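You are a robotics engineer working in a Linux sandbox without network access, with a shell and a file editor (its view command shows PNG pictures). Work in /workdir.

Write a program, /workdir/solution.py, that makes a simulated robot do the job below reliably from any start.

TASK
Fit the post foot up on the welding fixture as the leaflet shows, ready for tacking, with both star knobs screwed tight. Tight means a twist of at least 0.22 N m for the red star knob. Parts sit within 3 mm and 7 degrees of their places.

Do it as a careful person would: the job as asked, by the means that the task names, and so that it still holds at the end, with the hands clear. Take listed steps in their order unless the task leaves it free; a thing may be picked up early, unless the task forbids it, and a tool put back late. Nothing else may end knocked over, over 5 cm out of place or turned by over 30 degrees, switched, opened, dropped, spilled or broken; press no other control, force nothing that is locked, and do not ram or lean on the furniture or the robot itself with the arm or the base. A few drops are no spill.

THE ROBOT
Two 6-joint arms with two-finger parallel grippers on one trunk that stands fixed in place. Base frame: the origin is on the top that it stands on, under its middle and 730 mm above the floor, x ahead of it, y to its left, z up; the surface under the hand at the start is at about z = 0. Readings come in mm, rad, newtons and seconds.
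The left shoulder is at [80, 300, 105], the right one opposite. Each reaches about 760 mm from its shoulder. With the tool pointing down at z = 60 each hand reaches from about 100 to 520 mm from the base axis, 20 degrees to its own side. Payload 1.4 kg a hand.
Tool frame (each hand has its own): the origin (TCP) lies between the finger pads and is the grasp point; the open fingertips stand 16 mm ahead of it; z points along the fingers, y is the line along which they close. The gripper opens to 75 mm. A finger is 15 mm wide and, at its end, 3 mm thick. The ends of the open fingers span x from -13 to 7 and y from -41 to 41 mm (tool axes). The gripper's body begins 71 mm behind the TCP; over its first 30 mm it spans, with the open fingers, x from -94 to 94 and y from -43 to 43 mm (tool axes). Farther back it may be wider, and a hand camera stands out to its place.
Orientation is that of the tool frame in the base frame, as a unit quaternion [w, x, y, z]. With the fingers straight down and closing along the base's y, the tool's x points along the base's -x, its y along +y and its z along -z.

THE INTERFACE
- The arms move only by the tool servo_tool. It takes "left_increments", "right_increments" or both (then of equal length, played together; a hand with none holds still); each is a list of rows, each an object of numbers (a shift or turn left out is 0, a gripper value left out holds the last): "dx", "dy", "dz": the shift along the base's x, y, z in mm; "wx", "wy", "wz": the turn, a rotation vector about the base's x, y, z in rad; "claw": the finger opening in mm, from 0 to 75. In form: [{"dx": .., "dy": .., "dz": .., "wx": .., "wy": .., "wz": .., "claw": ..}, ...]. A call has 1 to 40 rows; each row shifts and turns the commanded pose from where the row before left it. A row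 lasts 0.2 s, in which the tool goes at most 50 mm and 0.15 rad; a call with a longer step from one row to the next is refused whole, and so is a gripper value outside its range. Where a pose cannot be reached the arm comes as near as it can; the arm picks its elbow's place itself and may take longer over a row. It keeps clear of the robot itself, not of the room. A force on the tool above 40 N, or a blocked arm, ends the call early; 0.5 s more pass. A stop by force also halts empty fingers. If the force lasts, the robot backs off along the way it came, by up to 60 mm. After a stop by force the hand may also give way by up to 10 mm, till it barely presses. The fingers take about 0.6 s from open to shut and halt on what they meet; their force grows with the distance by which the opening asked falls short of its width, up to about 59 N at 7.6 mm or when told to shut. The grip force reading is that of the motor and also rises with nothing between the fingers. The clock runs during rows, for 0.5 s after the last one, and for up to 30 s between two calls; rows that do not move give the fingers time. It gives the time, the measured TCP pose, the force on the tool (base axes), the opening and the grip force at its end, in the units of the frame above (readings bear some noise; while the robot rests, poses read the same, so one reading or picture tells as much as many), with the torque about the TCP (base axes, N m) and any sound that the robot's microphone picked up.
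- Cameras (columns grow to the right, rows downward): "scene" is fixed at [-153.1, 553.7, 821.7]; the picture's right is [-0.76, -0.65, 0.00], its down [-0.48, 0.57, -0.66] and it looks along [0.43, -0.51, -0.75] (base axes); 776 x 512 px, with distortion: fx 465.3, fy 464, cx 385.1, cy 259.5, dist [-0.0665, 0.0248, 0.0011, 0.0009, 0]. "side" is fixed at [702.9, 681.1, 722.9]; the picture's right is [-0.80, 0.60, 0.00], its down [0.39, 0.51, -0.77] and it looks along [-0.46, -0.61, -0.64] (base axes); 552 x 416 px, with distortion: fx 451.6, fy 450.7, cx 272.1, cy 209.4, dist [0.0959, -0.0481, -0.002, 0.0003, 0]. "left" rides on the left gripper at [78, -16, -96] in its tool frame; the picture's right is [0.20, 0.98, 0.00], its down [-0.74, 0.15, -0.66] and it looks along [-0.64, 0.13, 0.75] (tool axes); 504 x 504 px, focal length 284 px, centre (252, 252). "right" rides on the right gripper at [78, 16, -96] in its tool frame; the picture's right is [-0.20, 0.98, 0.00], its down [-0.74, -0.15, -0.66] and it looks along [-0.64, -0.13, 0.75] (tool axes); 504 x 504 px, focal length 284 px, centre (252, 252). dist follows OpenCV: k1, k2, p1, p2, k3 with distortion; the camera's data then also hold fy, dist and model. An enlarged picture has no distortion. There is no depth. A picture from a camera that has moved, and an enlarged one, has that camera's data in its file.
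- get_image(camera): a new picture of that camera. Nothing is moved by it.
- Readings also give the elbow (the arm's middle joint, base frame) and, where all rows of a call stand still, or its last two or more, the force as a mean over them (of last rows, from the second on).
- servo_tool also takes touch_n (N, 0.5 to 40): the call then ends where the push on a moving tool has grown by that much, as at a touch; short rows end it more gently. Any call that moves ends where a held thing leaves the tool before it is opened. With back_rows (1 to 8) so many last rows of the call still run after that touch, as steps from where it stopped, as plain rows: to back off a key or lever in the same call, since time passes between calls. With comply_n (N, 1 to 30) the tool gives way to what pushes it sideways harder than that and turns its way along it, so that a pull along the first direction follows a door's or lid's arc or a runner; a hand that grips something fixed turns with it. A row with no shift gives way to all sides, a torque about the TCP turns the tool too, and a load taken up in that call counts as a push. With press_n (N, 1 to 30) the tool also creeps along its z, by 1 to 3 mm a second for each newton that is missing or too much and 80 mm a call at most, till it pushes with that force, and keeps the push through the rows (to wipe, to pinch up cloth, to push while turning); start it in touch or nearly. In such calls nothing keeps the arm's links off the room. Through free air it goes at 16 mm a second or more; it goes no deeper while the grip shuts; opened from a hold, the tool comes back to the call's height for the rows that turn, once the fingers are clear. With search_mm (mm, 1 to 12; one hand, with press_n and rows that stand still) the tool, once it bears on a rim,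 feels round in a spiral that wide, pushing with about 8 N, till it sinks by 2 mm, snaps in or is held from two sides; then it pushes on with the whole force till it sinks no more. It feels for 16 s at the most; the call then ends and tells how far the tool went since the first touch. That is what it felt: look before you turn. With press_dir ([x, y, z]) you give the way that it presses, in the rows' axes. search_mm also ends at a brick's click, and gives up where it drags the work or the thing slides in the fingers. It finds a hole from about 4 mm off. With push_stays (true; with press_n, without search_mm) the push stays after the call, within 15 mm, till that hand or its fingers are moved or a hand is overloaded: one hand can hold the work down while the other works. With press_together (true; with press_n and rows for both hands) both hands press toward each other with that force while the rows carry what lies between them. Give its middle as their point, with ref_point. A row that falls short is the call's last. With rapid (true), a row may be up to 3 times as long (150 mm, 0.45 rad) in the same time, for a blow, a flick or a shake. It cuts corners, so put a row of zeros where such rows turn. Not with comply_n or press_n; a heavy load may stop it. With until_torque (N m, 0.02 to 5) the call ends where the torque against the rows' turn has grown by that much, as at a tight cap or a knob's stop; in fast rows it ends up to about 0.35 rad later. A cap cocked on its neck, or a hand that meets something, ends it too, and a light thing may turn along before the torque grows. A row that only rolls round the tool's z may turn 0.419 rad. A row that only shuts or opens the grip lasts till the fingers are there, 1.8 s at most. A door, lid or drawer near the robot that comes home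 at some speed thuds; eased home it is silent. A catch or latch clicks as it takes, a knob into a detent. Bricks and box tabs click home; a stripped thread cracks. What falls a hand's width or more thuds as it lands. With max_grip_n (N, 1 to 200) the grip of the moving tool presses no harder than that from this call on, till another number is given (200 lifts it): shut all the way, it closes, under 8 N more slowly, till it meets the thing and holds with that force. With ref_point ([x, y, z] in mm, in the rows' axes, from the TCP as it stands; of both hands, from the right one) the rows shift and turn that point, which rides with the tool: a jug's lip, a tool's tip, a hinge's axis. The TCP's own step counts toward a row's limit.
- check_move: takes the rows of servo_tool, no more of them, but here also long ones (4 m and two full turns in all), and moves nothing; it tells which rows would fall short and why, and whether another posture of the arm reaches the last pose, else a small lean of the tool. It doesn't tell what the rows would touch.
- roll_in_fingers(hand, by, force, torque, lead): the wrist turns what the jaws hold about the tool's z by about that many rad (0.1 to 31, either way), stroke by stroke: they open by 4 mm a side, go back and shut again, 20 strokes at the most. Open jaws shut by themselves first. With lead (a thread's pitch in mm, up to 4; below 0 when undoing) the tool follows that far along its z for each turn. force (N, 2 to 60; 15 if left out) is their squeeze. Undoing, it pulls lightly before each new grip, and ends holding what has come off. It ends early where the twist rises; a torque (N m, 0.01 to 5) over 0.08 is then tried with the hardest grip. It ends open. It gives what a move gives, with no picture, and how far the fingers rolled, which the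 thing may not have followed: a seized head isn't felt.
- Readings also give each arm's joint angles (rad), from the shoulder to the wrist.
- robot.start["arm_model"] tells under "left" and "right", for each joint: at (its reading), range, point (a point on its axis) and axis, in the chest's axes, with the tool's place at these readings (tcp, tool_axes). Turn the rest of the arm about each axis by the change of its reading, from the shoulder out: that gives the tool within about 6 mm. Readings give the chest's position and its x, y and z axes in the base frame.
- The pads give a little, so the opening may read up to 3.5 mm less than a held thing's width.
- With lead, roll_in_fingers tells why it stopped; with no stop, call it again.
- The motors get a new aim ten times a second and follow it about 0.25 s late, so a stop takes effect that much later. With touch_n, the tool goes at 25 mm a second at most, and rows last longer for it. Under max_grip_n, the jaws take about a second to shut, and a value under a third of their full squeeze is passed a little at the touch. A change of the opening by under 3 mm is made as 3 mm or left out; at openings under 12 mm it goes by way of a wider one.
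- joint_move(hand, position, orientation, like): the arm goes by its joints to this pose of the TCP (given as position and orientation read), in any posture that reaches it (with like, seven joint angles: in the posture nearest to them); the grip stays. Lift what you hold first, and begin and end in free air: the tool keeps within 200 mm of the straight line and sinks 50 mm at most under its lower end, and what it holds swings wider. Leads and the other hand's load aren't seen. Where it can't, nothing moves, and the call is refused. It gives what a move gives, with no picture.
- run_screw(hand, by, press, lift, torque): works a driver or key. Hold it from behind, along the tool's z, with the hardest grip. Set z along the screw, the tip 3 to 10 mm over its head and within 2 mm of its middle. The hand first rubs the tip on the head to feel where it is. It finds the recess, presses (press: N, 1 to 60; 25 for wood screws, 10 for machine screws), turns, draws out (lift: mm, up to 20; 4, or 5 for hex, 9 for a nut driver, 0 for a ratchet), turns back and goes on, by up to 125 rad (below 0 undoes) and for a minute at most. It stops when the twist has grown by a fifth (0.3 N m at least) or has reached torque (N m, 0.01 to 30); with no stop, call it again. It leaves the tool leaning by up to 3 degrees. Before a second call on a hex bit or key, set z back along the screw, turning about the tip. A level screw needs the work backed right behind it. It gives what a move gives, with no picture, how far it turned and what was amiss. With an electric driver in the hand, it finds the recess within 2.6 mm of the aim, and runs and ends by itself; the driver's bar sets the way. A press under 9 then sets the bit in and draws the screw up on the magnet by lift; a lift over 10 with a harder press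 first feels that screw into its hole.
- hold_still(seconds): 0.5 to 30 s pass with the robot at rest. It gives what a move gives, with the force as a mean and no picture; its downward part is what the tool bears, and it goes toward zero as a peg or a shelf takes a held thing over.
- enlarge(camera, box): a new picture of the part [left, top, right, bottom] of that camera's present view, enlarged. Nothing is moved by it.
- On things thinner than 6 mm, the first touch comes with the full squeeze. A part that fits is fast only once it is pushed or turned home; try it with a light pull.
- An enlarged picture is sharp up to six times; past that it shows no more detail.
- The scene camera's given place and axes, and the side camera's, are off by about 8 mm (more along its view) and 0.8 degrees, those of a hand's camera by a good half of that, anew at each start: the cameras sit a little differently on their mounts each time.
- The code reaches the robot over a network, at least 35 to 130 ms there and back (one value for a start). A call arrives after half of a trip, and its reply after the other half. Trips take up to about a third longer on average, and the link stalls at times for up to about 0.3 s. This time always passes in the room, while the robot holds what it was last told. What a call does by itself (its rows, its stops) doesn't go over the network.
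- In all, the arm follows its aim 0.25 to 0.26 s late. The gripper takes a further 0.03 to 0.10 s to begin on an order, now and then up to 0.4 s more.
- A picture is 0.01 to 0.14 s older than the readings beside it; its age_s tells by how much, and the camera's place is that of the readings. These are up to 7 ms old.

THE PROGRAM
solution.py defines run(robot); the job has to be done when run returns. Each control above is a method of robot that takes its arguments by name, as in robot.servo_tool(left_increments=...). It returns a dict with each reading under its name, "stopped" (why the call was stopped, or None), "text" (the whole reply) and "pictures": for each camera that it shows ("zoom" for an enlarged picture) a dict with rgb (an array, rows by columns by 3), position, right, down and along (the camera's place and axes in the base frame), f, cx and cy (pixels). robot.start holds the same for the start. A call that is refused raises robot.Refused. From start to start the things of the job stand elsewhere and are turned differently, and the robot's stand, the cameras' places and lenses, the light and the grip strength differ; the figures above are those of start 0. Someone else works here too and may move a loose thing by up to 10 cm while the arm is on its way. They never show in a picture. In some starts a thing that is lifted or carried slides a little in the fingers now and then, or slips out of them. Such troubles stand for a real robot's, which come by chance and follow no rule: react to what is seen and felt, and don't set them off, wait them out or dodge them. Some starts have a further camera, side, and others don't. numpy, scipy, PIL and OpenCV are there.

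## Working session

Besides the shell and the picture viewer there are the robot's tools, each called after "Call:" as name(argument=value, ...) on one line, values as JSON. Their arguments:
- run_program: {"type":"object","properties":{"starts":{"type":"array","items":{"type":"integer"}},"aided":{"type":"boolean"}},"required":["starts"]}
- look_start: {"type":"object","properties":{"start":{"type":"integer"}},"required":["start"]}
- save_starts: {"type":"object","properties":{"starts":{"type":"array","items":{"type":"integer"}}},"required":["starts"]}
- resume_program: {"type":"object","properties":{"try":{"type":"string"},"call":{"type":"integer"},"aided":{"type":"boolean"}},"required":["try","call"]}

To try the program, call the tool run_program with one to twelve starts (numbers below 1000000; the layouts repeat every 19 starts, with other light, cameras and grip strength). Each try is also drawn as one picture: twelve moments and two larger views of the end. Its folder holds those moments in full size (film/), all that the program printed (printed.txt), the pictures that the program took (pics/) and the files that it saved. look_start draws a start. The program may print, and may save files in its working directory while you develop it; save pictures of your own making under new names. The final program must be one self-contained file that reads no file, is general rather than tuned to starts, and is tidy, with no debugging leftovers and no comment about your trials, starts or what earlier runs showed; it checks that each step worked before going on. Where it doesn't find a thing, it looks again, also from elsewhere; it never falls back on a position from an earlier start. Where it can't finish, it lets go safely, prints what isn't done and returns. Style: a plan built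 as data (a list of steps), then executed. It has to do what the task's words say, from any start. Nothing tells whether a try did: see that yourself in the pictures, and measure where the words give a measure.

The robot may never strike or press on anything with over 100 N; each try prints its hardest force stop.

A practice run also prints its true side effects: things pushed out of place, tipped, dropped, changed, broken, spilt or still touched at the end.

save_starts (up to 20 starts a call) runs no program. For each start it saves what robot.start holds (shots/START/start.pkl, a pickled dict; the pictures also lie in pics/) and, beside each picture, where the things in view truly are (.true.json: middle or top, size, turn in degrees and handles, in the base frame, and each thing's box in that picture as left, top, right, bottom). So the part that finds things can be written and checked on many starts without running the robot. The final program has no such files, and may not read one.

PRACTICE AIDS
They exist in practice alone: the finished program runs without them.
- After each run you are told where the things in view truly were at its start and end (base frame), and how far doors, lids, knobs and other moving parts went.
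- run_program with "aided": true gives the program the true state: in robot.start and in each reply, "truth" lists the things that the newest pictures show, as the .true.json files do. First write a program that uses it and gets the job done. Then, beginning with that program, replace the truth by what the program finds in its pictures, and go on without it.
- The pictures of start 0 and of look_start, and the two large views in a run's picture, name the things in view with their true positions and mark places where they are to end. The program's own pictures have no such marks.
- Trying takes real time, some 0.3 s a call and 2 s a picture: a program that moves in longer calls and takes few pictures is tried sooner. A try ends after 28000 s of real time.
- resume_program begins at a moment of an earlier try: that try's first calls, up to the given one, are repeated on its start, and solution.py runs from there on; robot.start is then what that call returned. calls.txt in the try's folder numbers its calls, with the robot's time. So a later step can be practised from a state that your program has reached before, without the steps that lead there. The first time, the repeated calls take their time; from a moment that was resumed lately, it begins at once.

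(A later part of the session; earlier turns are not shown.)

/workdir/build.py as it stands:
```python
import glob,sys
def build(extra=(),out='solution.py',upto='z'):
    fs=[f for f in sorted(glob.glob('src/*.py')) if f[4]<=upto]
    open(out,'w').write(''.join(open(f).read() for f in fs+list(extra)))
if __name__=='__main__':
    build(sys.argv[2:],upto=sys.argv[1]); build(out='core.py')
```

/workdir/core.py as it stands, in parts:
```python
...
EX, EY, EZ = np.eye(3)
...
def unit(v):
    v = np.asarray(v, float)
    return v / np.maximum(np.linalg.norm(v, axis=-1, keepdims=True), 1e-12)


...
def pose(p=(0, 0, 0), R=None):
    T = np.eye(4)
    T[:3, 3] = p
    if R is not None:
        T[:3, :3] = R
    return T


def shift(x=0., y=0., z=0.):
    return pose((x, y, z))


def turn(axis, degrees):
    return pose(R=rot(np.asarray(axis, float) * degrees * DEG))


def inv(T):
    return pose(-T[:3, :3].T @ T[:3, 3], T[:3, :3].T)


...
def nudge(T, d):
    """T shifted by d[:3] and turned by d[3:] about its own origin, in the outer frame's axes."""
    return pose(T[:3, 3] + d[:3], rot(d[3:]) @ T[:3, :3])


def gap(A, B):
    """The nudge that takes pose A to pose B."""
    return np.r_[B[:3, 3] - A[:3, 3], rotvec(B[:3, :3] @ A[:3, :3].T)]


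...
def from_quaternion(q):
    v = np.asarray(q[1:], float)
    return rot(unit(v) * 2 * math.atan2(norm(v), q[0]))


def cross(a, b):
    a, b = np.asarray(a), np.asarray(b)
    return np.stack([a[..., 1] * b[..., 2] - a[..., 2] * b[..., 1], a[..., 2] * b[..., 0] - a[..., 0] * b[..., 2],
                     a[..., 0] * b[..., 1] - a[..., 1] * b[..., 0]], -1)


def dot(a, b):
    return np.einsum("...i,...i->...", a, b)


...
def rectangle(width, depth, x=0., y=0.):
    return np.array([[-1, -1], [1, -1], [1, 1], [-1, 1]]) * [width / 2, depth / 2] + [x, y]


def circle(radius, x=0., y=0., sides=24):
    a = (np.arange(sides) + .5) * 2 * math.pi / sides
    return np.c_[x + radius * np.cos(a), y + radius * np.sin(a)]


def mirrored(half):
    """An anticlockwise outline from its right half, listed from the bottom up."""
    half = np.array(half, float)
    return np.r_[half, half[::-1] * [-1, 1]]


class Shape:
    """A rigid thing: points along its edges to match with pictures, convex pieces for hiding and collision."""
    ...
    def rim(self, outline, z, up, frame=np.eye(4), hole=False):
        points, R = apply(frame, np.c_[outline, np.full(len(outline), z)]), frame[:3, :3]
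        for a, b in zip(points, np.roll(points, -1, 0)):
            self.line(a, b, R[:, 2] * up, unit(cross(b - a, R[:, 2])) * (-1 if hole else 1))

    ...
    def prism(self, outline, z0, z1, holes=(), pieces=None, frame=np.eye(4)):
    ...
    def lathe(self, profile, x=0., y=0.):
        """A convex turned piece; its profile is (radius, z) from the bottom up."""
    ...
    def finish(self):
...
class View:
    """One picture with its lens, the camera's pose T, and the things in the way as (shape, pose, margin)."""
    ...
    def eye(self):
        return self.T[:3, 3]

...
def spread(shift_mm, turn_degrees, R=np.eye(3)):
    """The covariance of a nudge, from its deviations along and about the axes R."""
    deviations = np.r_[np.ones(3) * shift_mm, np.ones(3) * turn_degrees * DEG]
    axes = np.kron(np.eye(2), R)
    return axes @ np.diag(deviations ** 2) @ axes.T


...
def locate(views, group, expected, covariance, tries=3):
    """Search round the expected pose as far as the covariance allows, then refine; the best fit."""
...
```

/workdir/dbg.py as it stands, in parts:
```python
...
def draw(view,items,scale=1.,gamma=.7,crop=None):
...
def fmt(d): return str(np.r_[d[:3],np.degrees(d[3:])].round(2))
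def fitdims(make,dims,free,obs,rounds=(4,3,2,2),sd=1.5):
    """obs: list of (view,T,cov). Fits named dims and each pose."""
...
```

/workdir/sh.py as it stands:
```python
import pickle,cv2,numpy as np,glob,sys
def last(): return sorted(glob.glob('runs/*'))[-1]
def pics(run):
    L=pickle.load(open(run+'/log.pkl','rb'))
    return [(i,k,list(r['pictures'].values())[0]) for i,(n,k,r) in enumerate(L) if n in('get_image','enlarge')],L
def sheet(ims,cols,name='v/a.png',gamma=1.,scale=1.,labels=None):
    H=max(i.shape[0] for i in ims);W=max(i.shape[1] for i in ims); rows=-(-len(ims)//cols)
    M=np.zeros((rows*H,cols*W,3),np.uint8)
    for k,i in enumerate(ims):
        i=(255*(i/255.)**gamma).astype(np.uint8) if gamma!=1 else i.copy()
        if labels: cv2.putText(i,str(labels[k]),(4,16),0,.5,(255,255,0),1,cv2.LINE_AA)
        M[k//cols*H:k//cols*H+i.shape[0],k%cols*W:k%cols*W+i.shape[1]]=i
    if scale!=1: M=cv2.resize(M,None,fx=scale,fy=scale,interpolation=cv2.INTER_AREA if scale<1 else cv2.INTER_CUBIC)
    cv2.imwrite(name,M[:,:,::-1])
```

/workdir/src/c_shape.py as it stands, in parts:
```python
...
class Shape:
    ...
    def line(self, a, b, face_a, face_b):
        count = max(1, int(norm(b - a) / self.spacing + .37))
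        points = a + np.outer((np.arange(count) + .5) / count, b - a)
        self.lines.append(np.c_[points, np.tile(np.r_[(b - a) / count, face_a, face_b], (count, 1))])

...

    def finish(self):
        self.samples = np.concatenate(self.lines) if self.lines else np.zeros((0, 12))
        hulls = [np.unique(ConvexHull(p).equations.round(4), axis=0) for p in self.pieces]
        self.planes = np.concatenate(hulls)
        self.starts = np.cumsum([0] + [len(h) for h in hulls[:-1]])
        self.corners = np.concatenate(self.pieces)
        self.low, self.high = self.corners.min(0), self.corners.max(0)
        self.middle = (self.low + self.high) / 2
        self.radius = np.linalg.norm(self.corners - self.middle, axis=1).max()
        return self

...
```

View /workdir/v/a.png

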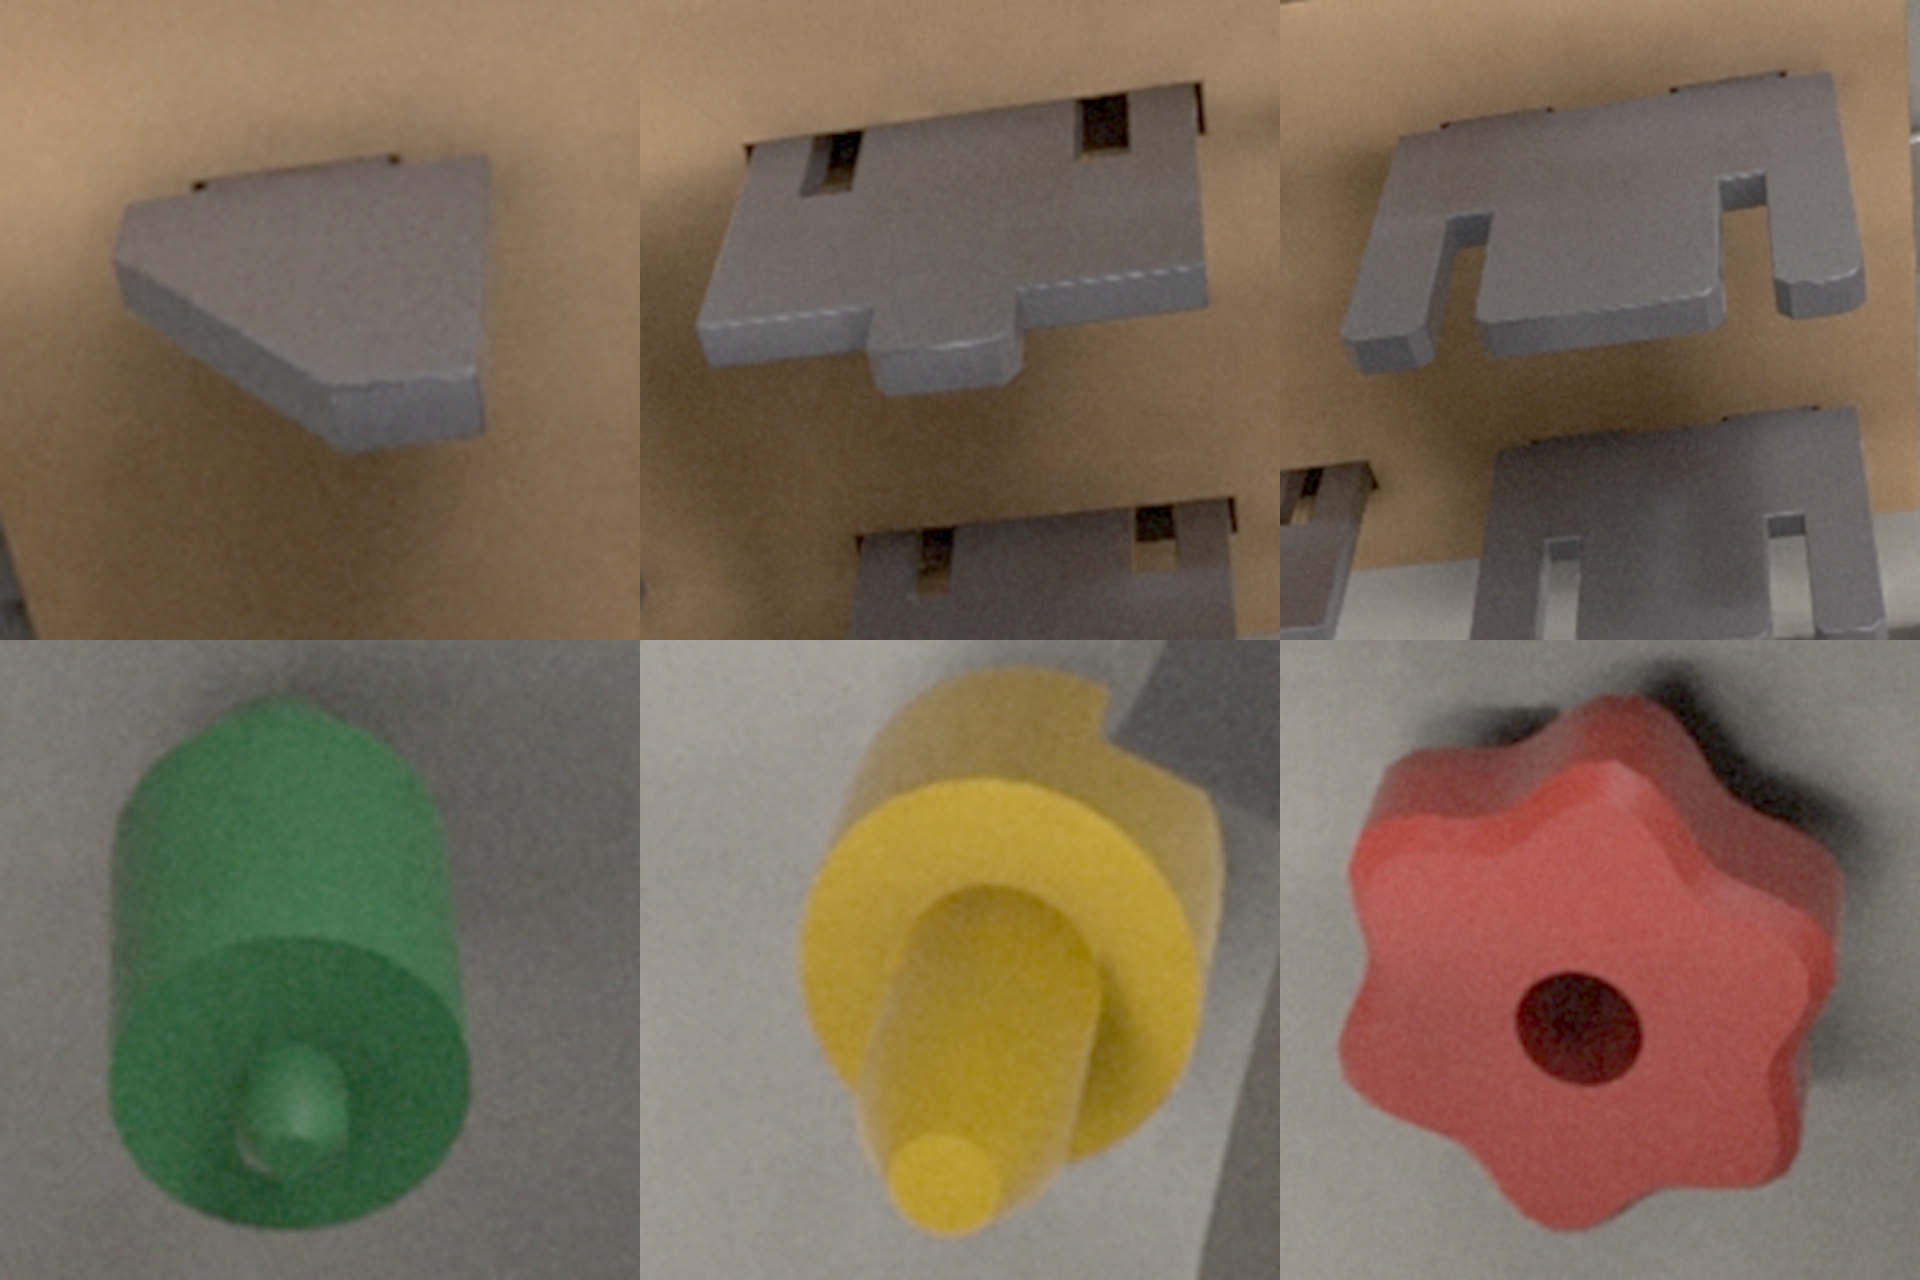

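```bash
cd /workdir; cat > m4.py <<'EOF'
from dbg import *
import json
UP_YZ=pose(R=np.array([EY,EZ,EX]).T)
def plate(outline,pieces,t=5.):
    return Shape().prism(np.array(outline,float),-t/2,t/2,pieces=[np.array(p,float) for p in pieces],frame=UP_YZ).finish()
def box(x0,x1,y0,y1): return [(x0,y0),(x1,y0),(x1,y1),(x0,y1)]
def gusset(w=14,h=32,low=8,top=10,tw=7,tc=0,t=5,c=1.2):
    body=[(-w,0),(w,0),(w,h),(w-top,h),(-w,low)]
    tab=[(tc-tw,0),(tc-tw,c-7),(tc-tw+c,-7),(tc+tw-c,-7),(tc+tw,c-7),(tc+tw,0)]
    return plate(body[:1]+tab+body[1:],[body,tab],t)
def cheek(w=30,h=50,sy=18,sw=3.2,sz=25,c=1.5,ty=15,tw=7,t=5,ct=1.2,c2=1.5):
    half=[(ty-tw,0),(ty-tw,ct-7),(ty-tw+ct,-7),(ty+tw-ct,-7),(ty+tw,ct-7),(ty+tw,0),(w,0),(w,h-c2),(w-c2,h),(sy+sw+c,h),(sy+sw,h-c),(sy+sw,sz),(sy-sw,sz),(sy-sw,h-c),(sy-sw-c,h)]
    m=lambda p: np.array(p)*[-1,1]
    tab=half[:6]; horn=[(sy+sw,sz),(w,sz)]+half[7:11]
    return plate(mirrored(half),[box(-w,w,0,sz),mirrored(half[12:]),tab,m(tab),horn,m(horn)],t)
def web(w=25,h=50,sy=15,sw=3.2,sz=25,c=1.5,tw=7,th=9,ct=1.2,t=5,c2=1.5):
    half=[(sy-sw-c,0),(sy-sw,c),(sy-sw,sz),(sy+sw,sz),(sy+sw,c),(sy+sw+c,0),(w-c2,0),(w,c2),(w,h),(tw,h),(tw,h+th-ct),(tw-ct,h+th)]
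    m=lambda p: np.array(p)*[-1,1]
    leg=half[3:8]+[(w,sz)]
    return plate(mirrored(half),[box(-w,w,sz,h),mirrored(half[:3]),mirrored(half[9:]),leg,m(leg)],t)
def sole(w=50,l=160,t=8,r=5.7,gy=37,gl=15.4,gw=6.4,cx=15,cy=15,cl=15.4,cw=6.4):
    holes=[circle(r,0,s*60) for s in(1,-1)]+[rectangle(gw,gl,0,s*gy) for s in (1,-1)]+[rectangle(cw,cl,a*cx,b*cy) for a in(1,-1) for b in(1,-1)]
    return Shape().prism(rectangle(w,l),0,t,holes).finish()
def crown(w=50,l=70,t=6,r=11.5,sy=18,sl=15.4,sw=6.4):
    return Shape().prism(rectangle(w,l),0,t,[circle(r)]+[rectangle(sl,sw,0,s*sy) for s in(1,-1)]).finish()
def strap(w=22,a=38,b=22,t=12,r=4.8,r2=4.,d=30):
    return Shape().prism(np.array(box(-w/2,w/2,-b,a)),0,t,[circle(r),circle(r2,0,d)]).finish()
def bar(l=78,w=16,h=15,px=30,r=4,c=1.):
    s=Shape().prism(rectangle(l,w),0,h)
    for x in(px,-px): s.lathe([(r-c,-12),(r,c-12),(r,0)],x,0)
    return s.finish()
def post(R=10,h=23,rn=3,hn=6,cn=1.,r=4,c=1.):
    return Shape().lathe([(r-c,-12),(r,c-12),(r,0)]).lathe([(R,0),(R,h)]).lathe([(rn,h),(rn,h+hn-cn),(rn-cn,h+hn)]).finish()
def pin(R=10,h=15,rn=5,hn=20,hc=5,rt=2.5,r=4,c=1.):
    return Shape().lathe([(r-c,-12),(r,c-12),(r,0)]).lathe([(R,0),(R,h)]).lathe([(rn,h),(rn,h+hn-hc),(rt,h+hn)]).finish()
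def pipe(R=10.5,h=85,c=1.,r=8.):
    s=Shape().lathe([(R-c,0),(R,c),(R,h-c),(R-c,h)]); s.rim(circle(r),h,1,hole=True); return s.finish()
def knob(R=17,a=1.6,z0=12,z1=22.5,h=24,k=.9,r=4.5,rb=7,b=0.):
    t=np.arange(48)*2*np.pi/48; o=np.c_[np.cos(t),np.sin(t)]*(R+a*np.cos(6*t)+b*np.cos(12*t))[:,None]
    s=Shape().lathe([(rb,0),(rb,z0)]); s.prism(o,z0,z1,pieces=[circle(R-a)]); s.rim(o*k,h,1); s.rim(circle(r),h,1,hole=True); return s.finish()
import inspect
dflt=lambda f:{k:v.default for k,v in inspect.signature(f).parameters.items()}
if __name__=='__main__':
    P,L=pics('runs/009_start0'); ims=[]
    Z=lambda x,y,z,a=0: shift(x,y,z)@turn(EZ,a)
    jobs=[(gusset,[(21,Z(272,-479,18)),(21,Z(328,-479,18)),(22,Z(272,-479,18)),(22,Z(328,-479,18)),(20,Z(328,-479,18))],'h low top t'),
     (web,[(24,Z(272,-408,6)),(24,Z(328,-408,6)),(25,Z(272,-408,6)),(25,Z(328,-408,6)),(23,Z(328,-408,6))],'h sy sw sz tw ct t'),
     (cheek,[(27,Z(272,-330,18)),(27,Z(328,-330,18)),(28,Z(272,-330,18)),(28,Z(328,-330,18)),(26,Z(328,-330,18))],'h sy sw sz c c2 t'),
     (crown,[(29,Z(420,-460,14)),(30,Z(420,-460,14))],'t r sy sl sw'),
     (sole,[(31,Z(420,-320,14)),(32,Z(420,-320,14))],'t r gy gl gw cx cy cl cw'),
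     (pipe,[(33,Z(402,-62,0))],'c r'),
     (post,[(10,Z(364,427,12)),(11,Z(364,427,12))],'h rn hn cn'),
     (pin,[(17,Z(150,321,12))],'h rn hn hc rt'),
     (bar,[(14,Z(190,440,12,3)),(15,Z(190,440,12,3))],'h px r'),
     (strap,[(12,Z(163,111,0,-154-90)@shift(0,-8,0)),(13,Z(163,111,0,-154-90)@shift(0,-8,0))],'a b r r2'),
     ]
    for f,obs,free in jobs:
        if len(sys.argv)>1 and f.__name__ not in sys.argv: continue
        O=[]
        for i,T in obs:
            v=View(P[i][2]); g=[(f(),np.eye(4))]
            # correct the camera by the mean error of the arm
            v.T=nudge(v.T,np.r_[0,0,0,np.radians((-1.6,-2,3.6) if P[i][1]['camera']=='right' else (1.3,-3,-6))])
            cands=[T] if f is not strap else [T,T@shift(0,8,0)@turn(EZ,180)@shift(0,-8,0)]
            best=None
            for T0 in cands:
              for dx in(-8,0,8):
                for dy in(-8,0,8):
                  ft=locate([v],g,shift(dx,dy,0)@T0,spread(5,2.5))
                  if best is None or ft.share>best.share: best=ft
            print(f.__name__,i,round(best.share,2),fmt(gap(T,best.T)))
            O.append((v,best.T,spread(8,2.5)))
        d,Ts=fitdims(f,dflt(f),free.split(),O,rounds=(6,5,4,3,2,2),sd=2.5)
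        ims+=[draw(O[k][0],[(f(**d),Ts[k])],1.6,crop=400) for k in range(min(2,len(O)))]
    sheet(ims,5)
EOF
time python3 m4.py
```

```text
gusset 21 0.61 [ 9.99 -3.08 -2.68 -0.75 -2.21  0.06]
gusset 21 0.59 [12.35 -3.18 -1.22 -0.88 -1.32 -0.49]
gusset 22 0.74 [ 7.93 -4.64 -6.39 -0.77 -2.69  0.06]
gusset 22 0.62 [10.24 -3.75 -5.79 -1.73 -1.5  -0.48]
gusset 20 0.65 [14.54 -6.32 -0.66 -0.05 -2.51 -0.46]
h=32.25(0.71) low=8.04(0.41) top=9.85(0.16) t=4.72(0.08)
web 24 0.6 [ 8.2  -0.76 -0.09 -0.13 -2.62  0.23]
web 24 0.52 [ 9.01 -0.64  1.61 -0.1  -2.35 -0.18]
web 25 0.62 [ 8.47 -2.35 -4.8   1.86 -4.2   0.87]
web 25 0.56 [ 7.82 -3.69 -1.79  0.58 -3.46  0.57]
web 23 0.51 [13.59 -1.03  1.56 -0.03 -2.98 -0.07]
h=46.16(0.60) sy=15.08(0.07) sw=2.97(0.07) sz=21.76(0.45) tw=6.99(0.07) ct=1.54(0.12) t=4.96(0.06)
cheek 27 0.55 [ 8.88  0.33 -5.41  1.76 -0.58  1.31]
cheek 27 0.5 [ 6.81  0.24  1.33  0.57 -1.35  0.35]
cheek 28 0.6 [ 4.33 -3.37 -5.3  -0.02 -1.76  0.05]
cheek 28 0.57 [ 8.16  0.05 -8.75  0.33 -0.27  0.41]
cheek 26 0.52 [11.59  0.07  1.19  0.68 -2.09  0.2 ]
h=50.25(0.57) sy=17.06(0.04) sw=2.95(0.03) sz=24.94(0.37) c=1.77(0.07) c2=1.75(0.12) t=4.52(0.05)
crown 29 0.55 [11.9  -3.33  0.51 -0.21 -2.57 -0.46]
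crown 30 0.7 [ 7.59 -1.    1.54 -0.3  -2.71  0.08]
t=5.66(0.11) r=11.26(0.05) sy=17.10(0.05) sl=15.59(0.16) sw=6.26(0.10)
sole 31 0.71 [ 5.18 -0.91  1.54  0.02 -2.29 -0.22]
sole 32 0.63 [ 3.42 -4.97 -2.77 -0.2  -1.   -0.02]
t=7.43(0.20) r=5.62(0.10) gy=35.20(0.18) gl=14.51(0.36) gw=5.24(0.23) cx=15.00(0.08) cy=16.03(0.14) cl=14.63(0.27) cw=5.09(0.16)
pipe 33 0.69 [ 0.   -4.98 -2.67  0.13 -0.63 -0.  ]
c=1.38(0.06) r=7.73(0.07)
post 10 0.7 [13.81 -8.78  5.52  0.21 -2.43 -0.  ]
post 11 0.72 [24.32  4.26  3.86  1.16 -2.61  0.  ]
h=22.73(0.38) rn=3.12(0.06) hn=5.97(0.18) cn=1.76(0.13)
pin 17 0.65 [23.57 -1.97  6.47  0.56 -2.16  0.  ]
h=13.84(0.61) rn=5.19(0.06) hn=20.49(0.60) hc=8.03(0.41) rt=2.50(0.07)
bar 14 0.73 [22.27 -3.9   4.69  2.99 -4.16 -0.05]
bar 15 0.72 [17.32 17.25 -5.87  1.55 -1.72  1.28]
h=14.03(0.24) px=28.56(0.44) r=2.35(0.23)
strap 12 0.0 [-8. -8.  0.  0.  0.  0.]
strap 13 0.0 [-8. -8.  0.  0.  0.  0.]
a=38.00(2.50) b=22.00(2.50) r=4.80(2.50) r2=4.00(2.50)
real	0m9.832s
user	0m10.294s
sys	0m0.300s
```

View /workdir/v/a.png

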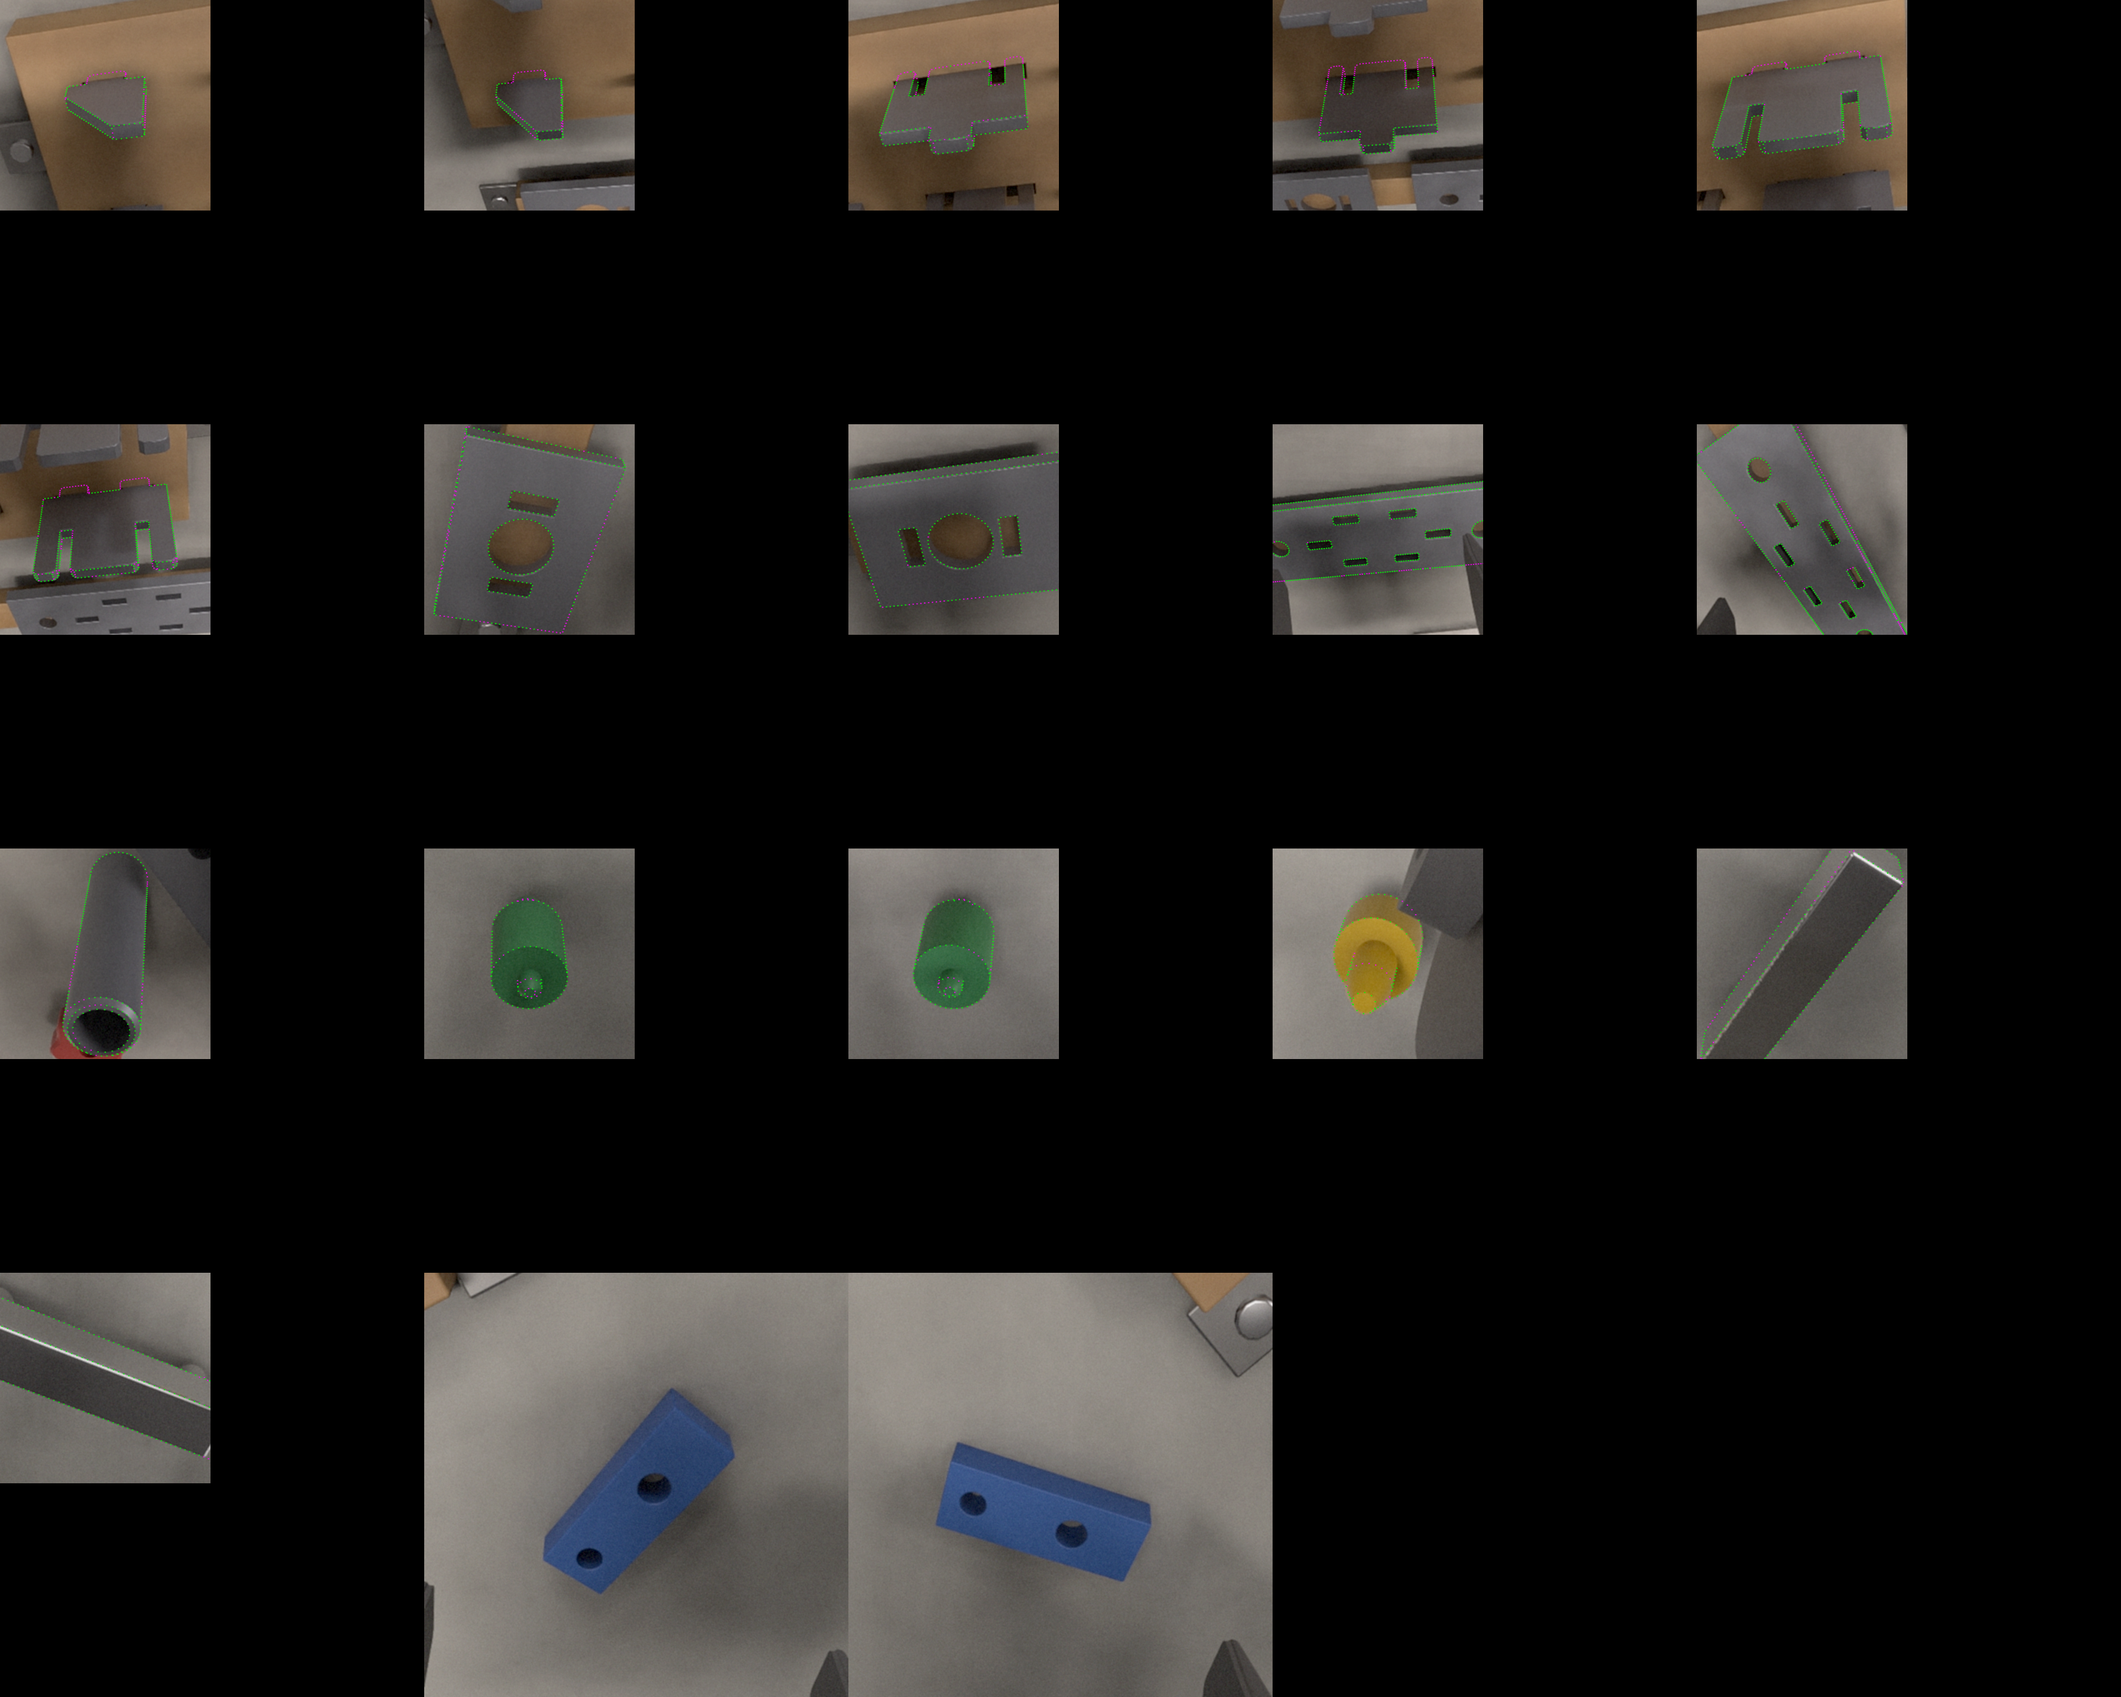

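```bash
cd /workdir
python3 -c "
from sh import *
P,L=pics('runs/009_start0')
sheet([P[i][2]['rgb'] for i in (0,2,4,6,8)],3,'v/a.png',gamma=.55,scale=1.2,labels=range(0,10,2))
P,L=pics('runs/008_start0'); print([(i,k) for i,k,p in P])
"
```

```text
[(6, {'camera': 'left'}), (8, {'camera': 'left'}), (10, {'camera': 'left'}), (11, {'camera': 'left', 'box': [170, 160, 338, 328]}), (13, {'camera': 'left'}), (14, {'camera': 'left', 'box': [170, 160, 338, 328]}), (16, {'camera': 'left'}), (18, {'camera': 'right'}), (20, {'camera': 'right'}), (22, {'camera': 'right'}), (23, {'camera': 'right', 'box': [170, 160, 338, 328]}), (25, {'camera': 'right'}), (26, {'camera': 'right', 'box': [170, 160, 338, 328]}), (28, {'camera': 'right'}), (33, {'camera': 'right'}), (34, {'camera': 'side', 'box': [132, 125, 315, 262]}), (36, {'camera': 'right'}), (37, {'camera': 'side', 'box': [132, 125, 315, 262]}), (39, {'camera': 'right'}), (40, {'camera': 'side', 'box': [132, 125, 315, 262]}), (42, {'camera': 'right'}), (43, {'camera': 'side', 'box': [132, 125, 315, 262]}), (45, {'camera': 'right'}), (46, {'camera': 'side', 'box': [132, 125, 315, 262]}), (48, {'camera': 'right'}), (49, {'camera': 'side', 'box': [132, 125, 315, 262]}), (51, {'camera': 'right'}), (52, {'camera': 'side', 'box': [132, 125, 315, 262]})]
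```

View /workdir/v/a.png

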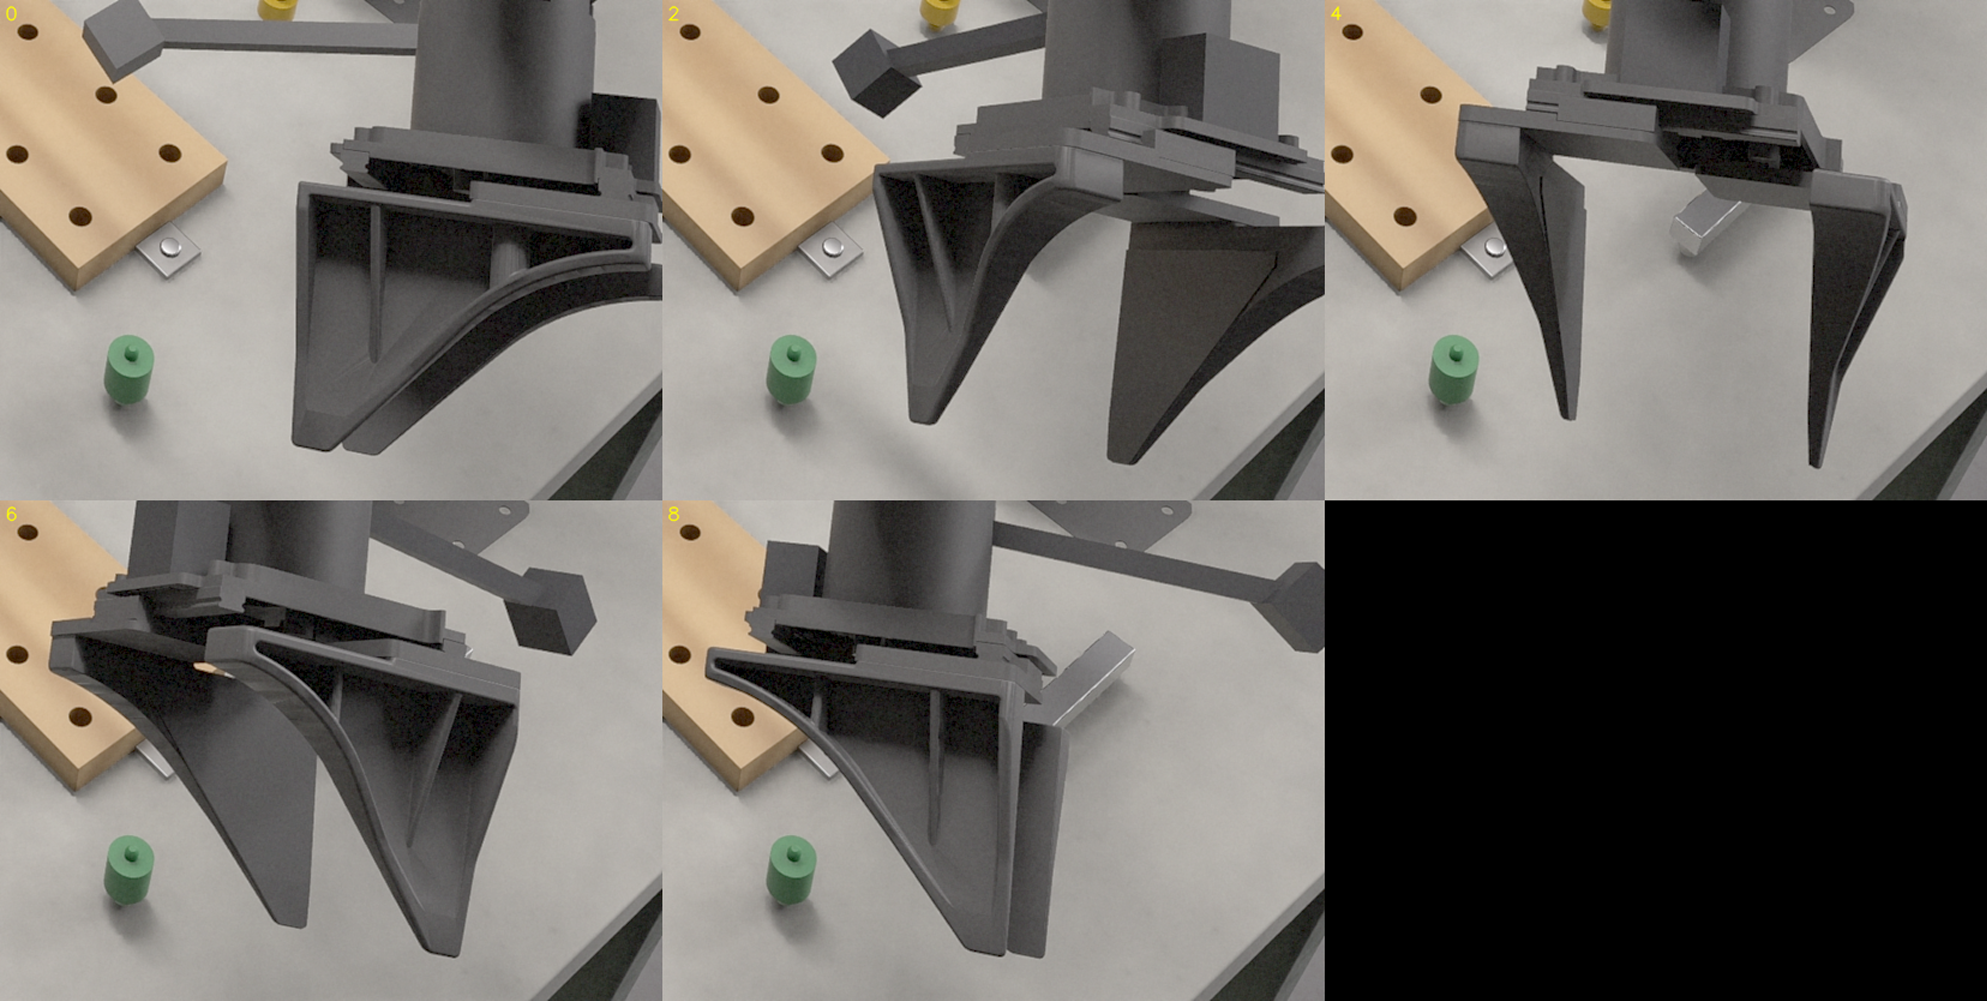

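```bash
cd /workdir; python3 - <<'EOF'
s=open('src/c_shape.py').read()
s=s.replace('''    def finish(self):''','''    def loft(self, sections):
        """A piece through a row of cross sections, each a loop of corners; the first is its free end."""
        sections = np.array(sections, float)
        for i, (a, b) in enumerate(zip(sections, sections[1:])):
            faces = unit(cross(np.roll(b, -1, 0) - a, b - np.roll(a, -1, 0)))
            faces *= np.sign(dot(faces, a + np.roll(a, -1, 0) - 2 * a.mean(0)))[:, None]
            for k in range(len(a)):
                self.line(a[k], b[k], faces[k - 1], faces[k])
                if i == 0:
                    self.line(a[k - 1], a[k], faces[k - 1], EZ * np.sign(a[0, 2] - b[0, 2]))
            self.pieces.append(np.r_[a, b])
        return self

    def finish(self):''')
open('src/c_shape.py','w').write(s)
EOF
python3 build.py z
cat > m5.py <<'EOF'
from dbg import *
import inspect
dflt=lambda f:{k:v.default for k,v in inspect.signature(f).parameters.items()}
def fingers(opening=75,f0=6.5,b0=-5,t0=3,f1=7,b1=-24,t1=7,f2=7,b2=-50,t2=15,f3=7,b3=-66,t3=21,y0=0,z0=16,z1=-10,u1=7,u2=15,u3=21):
    s=Shape(2.)
    for sg in(1,-1):
        s.loft([[(f,sg*(opening/2+y0),z),(f,sg*(opening/2+t),z),(b,sg*(opening/2+u),z),(b,sg*(opening/2+y0),z)] for z,f,b,t,u in((z0,f0,b0,t0,t0),(z1,f1,b1,t1,u1),(-40,f2,b2,t2,u2),(-55,f3,b3,t3,u3))])
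    return s.finish()
def body(w=56,l=100,z0=-71,z1=-88,xc=-44,R=29,c=10,cd=12):
    s=Shape(2.).prism(rectangle(88,l,-40),z1,z0).lathe([(R,-150),(R,z1)],xc,0)
    return s.finish()
rd=lambda r,h: pose(r[h+'_position'],from_quaternion(r[h+'_orientation']))
if __name__=='__main__':
    P,L=pics('runs/009_start0'); O=[];F=fingers(); ims=[]
    for n in (0,2,4,6,8):
        i,k,p=P[n]; r=[x[2] for x in L[:i] if 'left_position' in x[2]][-1]
        v=View(p); T=rd(r,'left'); T=nudge(T,np.r_[0,0,0,np.radians((1.3,-3,-6))])
        ft=locate([v],[(F,np.eye(4))],T,spread(9,2)); print(round(ft.share,2),fmt(gap(T,ft.T)))
        O.append((v,ft.T,spread(9,2)))
    for st in range(0,19):
        r=pickle.load(open(f'shots/{st}/start.pkl','rb'))
        for h in('left','right'):
            v=View(r['pictures'][h]); v.T=inv(rd(r,h))@v.told
            ft=locate([v],[(F,np.eye(4))],np.eye(4),spread(3,.5)); print(round(ft.share,2),ft.T[:3,3].round(1),end=' ')
            O.append((v,ft.T,spread(3,.5)))
    d,Ts=fitdims(fingers,dflt(fingers),'f0 b0 t0 f1 b1 t1 f2 b2 t2 f3 b3 t3 y0 z0 z1 u1 u2 u3'.split(),O,rounds=(6,5,4,3,2,2),sd=2.5)
    G=np.array([gap(np.eye(4),T) for T in Ts[5:]]); print(fmt(G[::2].mean(0)),fmt(G[::2].std(0)),fmt(G[1::2].mean(0)),fmt(G[1::2].std(0)))
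    sheet([draw(O[k][0],[(fingers(**d),Ts[k])],1.25) for k in (0,1,2,5,6,9)],3)
EOF
time python3 m5.py
```

```text
0.55 [ 0.64  9.22 11.    1.48  1.84  0.54]
0.56 [-7.86 10.91  6.87  0.17  4.5   1.91]
0.57 [-15.87   8.22 -18.58   0.46   2.     8.29]
0.52 [-4.16  9.8   4.91  4.24  5.66  5.22]
0.75 [-6.01  5.36  1.59  3.99  5.25  3.57]
0.46 [-1.9 -1.  -2.4] 0.56 [ 3.7 -4.9  2.3] 0.63 [-1.   0.4 -0. ] 0.43 [-3.3  1.2 10. ] 0.59 [ 1.7 -1.   1.3] 0.42 [-4.4  0.6  1.9] 0.61 [-3.7  1.4  1.1] 0.5 [-3.7 -1.   0.4] 0.55 [ 4.6  0.8 -0.8] 0.46 [-5.5 -6.8  1.9] 0.45 [-1.8 -3.4 -7. ] 0.52 [ 1.6  0.6 -1.8] 0.63 [ 1.3 -2.8  0.1] 0.56 [ 4.8 -1.2 -2.8] 0.43 [-0.2 -0.8 -3.4] 0.44 [2.  0.  3.9] 0.62 [-0.   1.1 -2.3] 0.47 [-0.6 -2.   1.5] 0.43 [ 1.  -1.6 -3.9] 0.57 [2.  4.3 7.9] 0.48 [ 1.1 -5.5 -8.4] 0.39 [-1.   2.2  5.7] 0.6 [-1.2 -1.   3.8] 0.44 [ 3.8  0.3 -1.6] 0.53 [ 2.   0.  -3.3] 0.47 [-0.9  3.2  2.3] 0.51 [ 3.1  1.4 -0. ] 0.46 [-2.5 -1.2 -0.5] 0.62 [ 5.3  0.1 -7.2] 0.55 [ 3.1  3.3 -1.1] 0.58 [ 2.3 -0.1  4.7] 0.46 [-3.3  1.8  5.4] 0.46 [-0.8 -3.8 -1. ] 0.48 [-4.6 -0.5 12.6] 0.51 [3.2 0.4 1.3] 0.48 [0.8 2.  0.3] 0.63 [ 5.8  0.9 -0.4] 0.45 [ 2.4 -0.  -5.3] f0=6.47(0.48) b0=-5.37(0.51) t0=2.56(0.20) f1=8.69(0.47) b1=-29.15(0.59) t1=5.42(0.21) f2=10.19(0.46) b2=-46.52(0.70) t2=12.91(0.28) f3=10.87(0.47) b3=-63.86(0.82) t3=17.73(0.29) y0=-0.37(0.17) z0=15.58(0.47) z1=-15.49(0.49) u1=6.03(0.25) u2=15.11(0.35) u3=19.75(0.39)
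[ 1.64 -0.92 -2.69 -0.65 -2.38  0.79] [2.53 1.87 3.17 0.37 0.24 0.32] [-0.28 -0.06  1.31  0.7  -2.   -0.48] [3.45 2.54 4.31 0.47 0.48 0.31]
real	0m4.691s
user	0m5.686s
sys	0m0.598s
```

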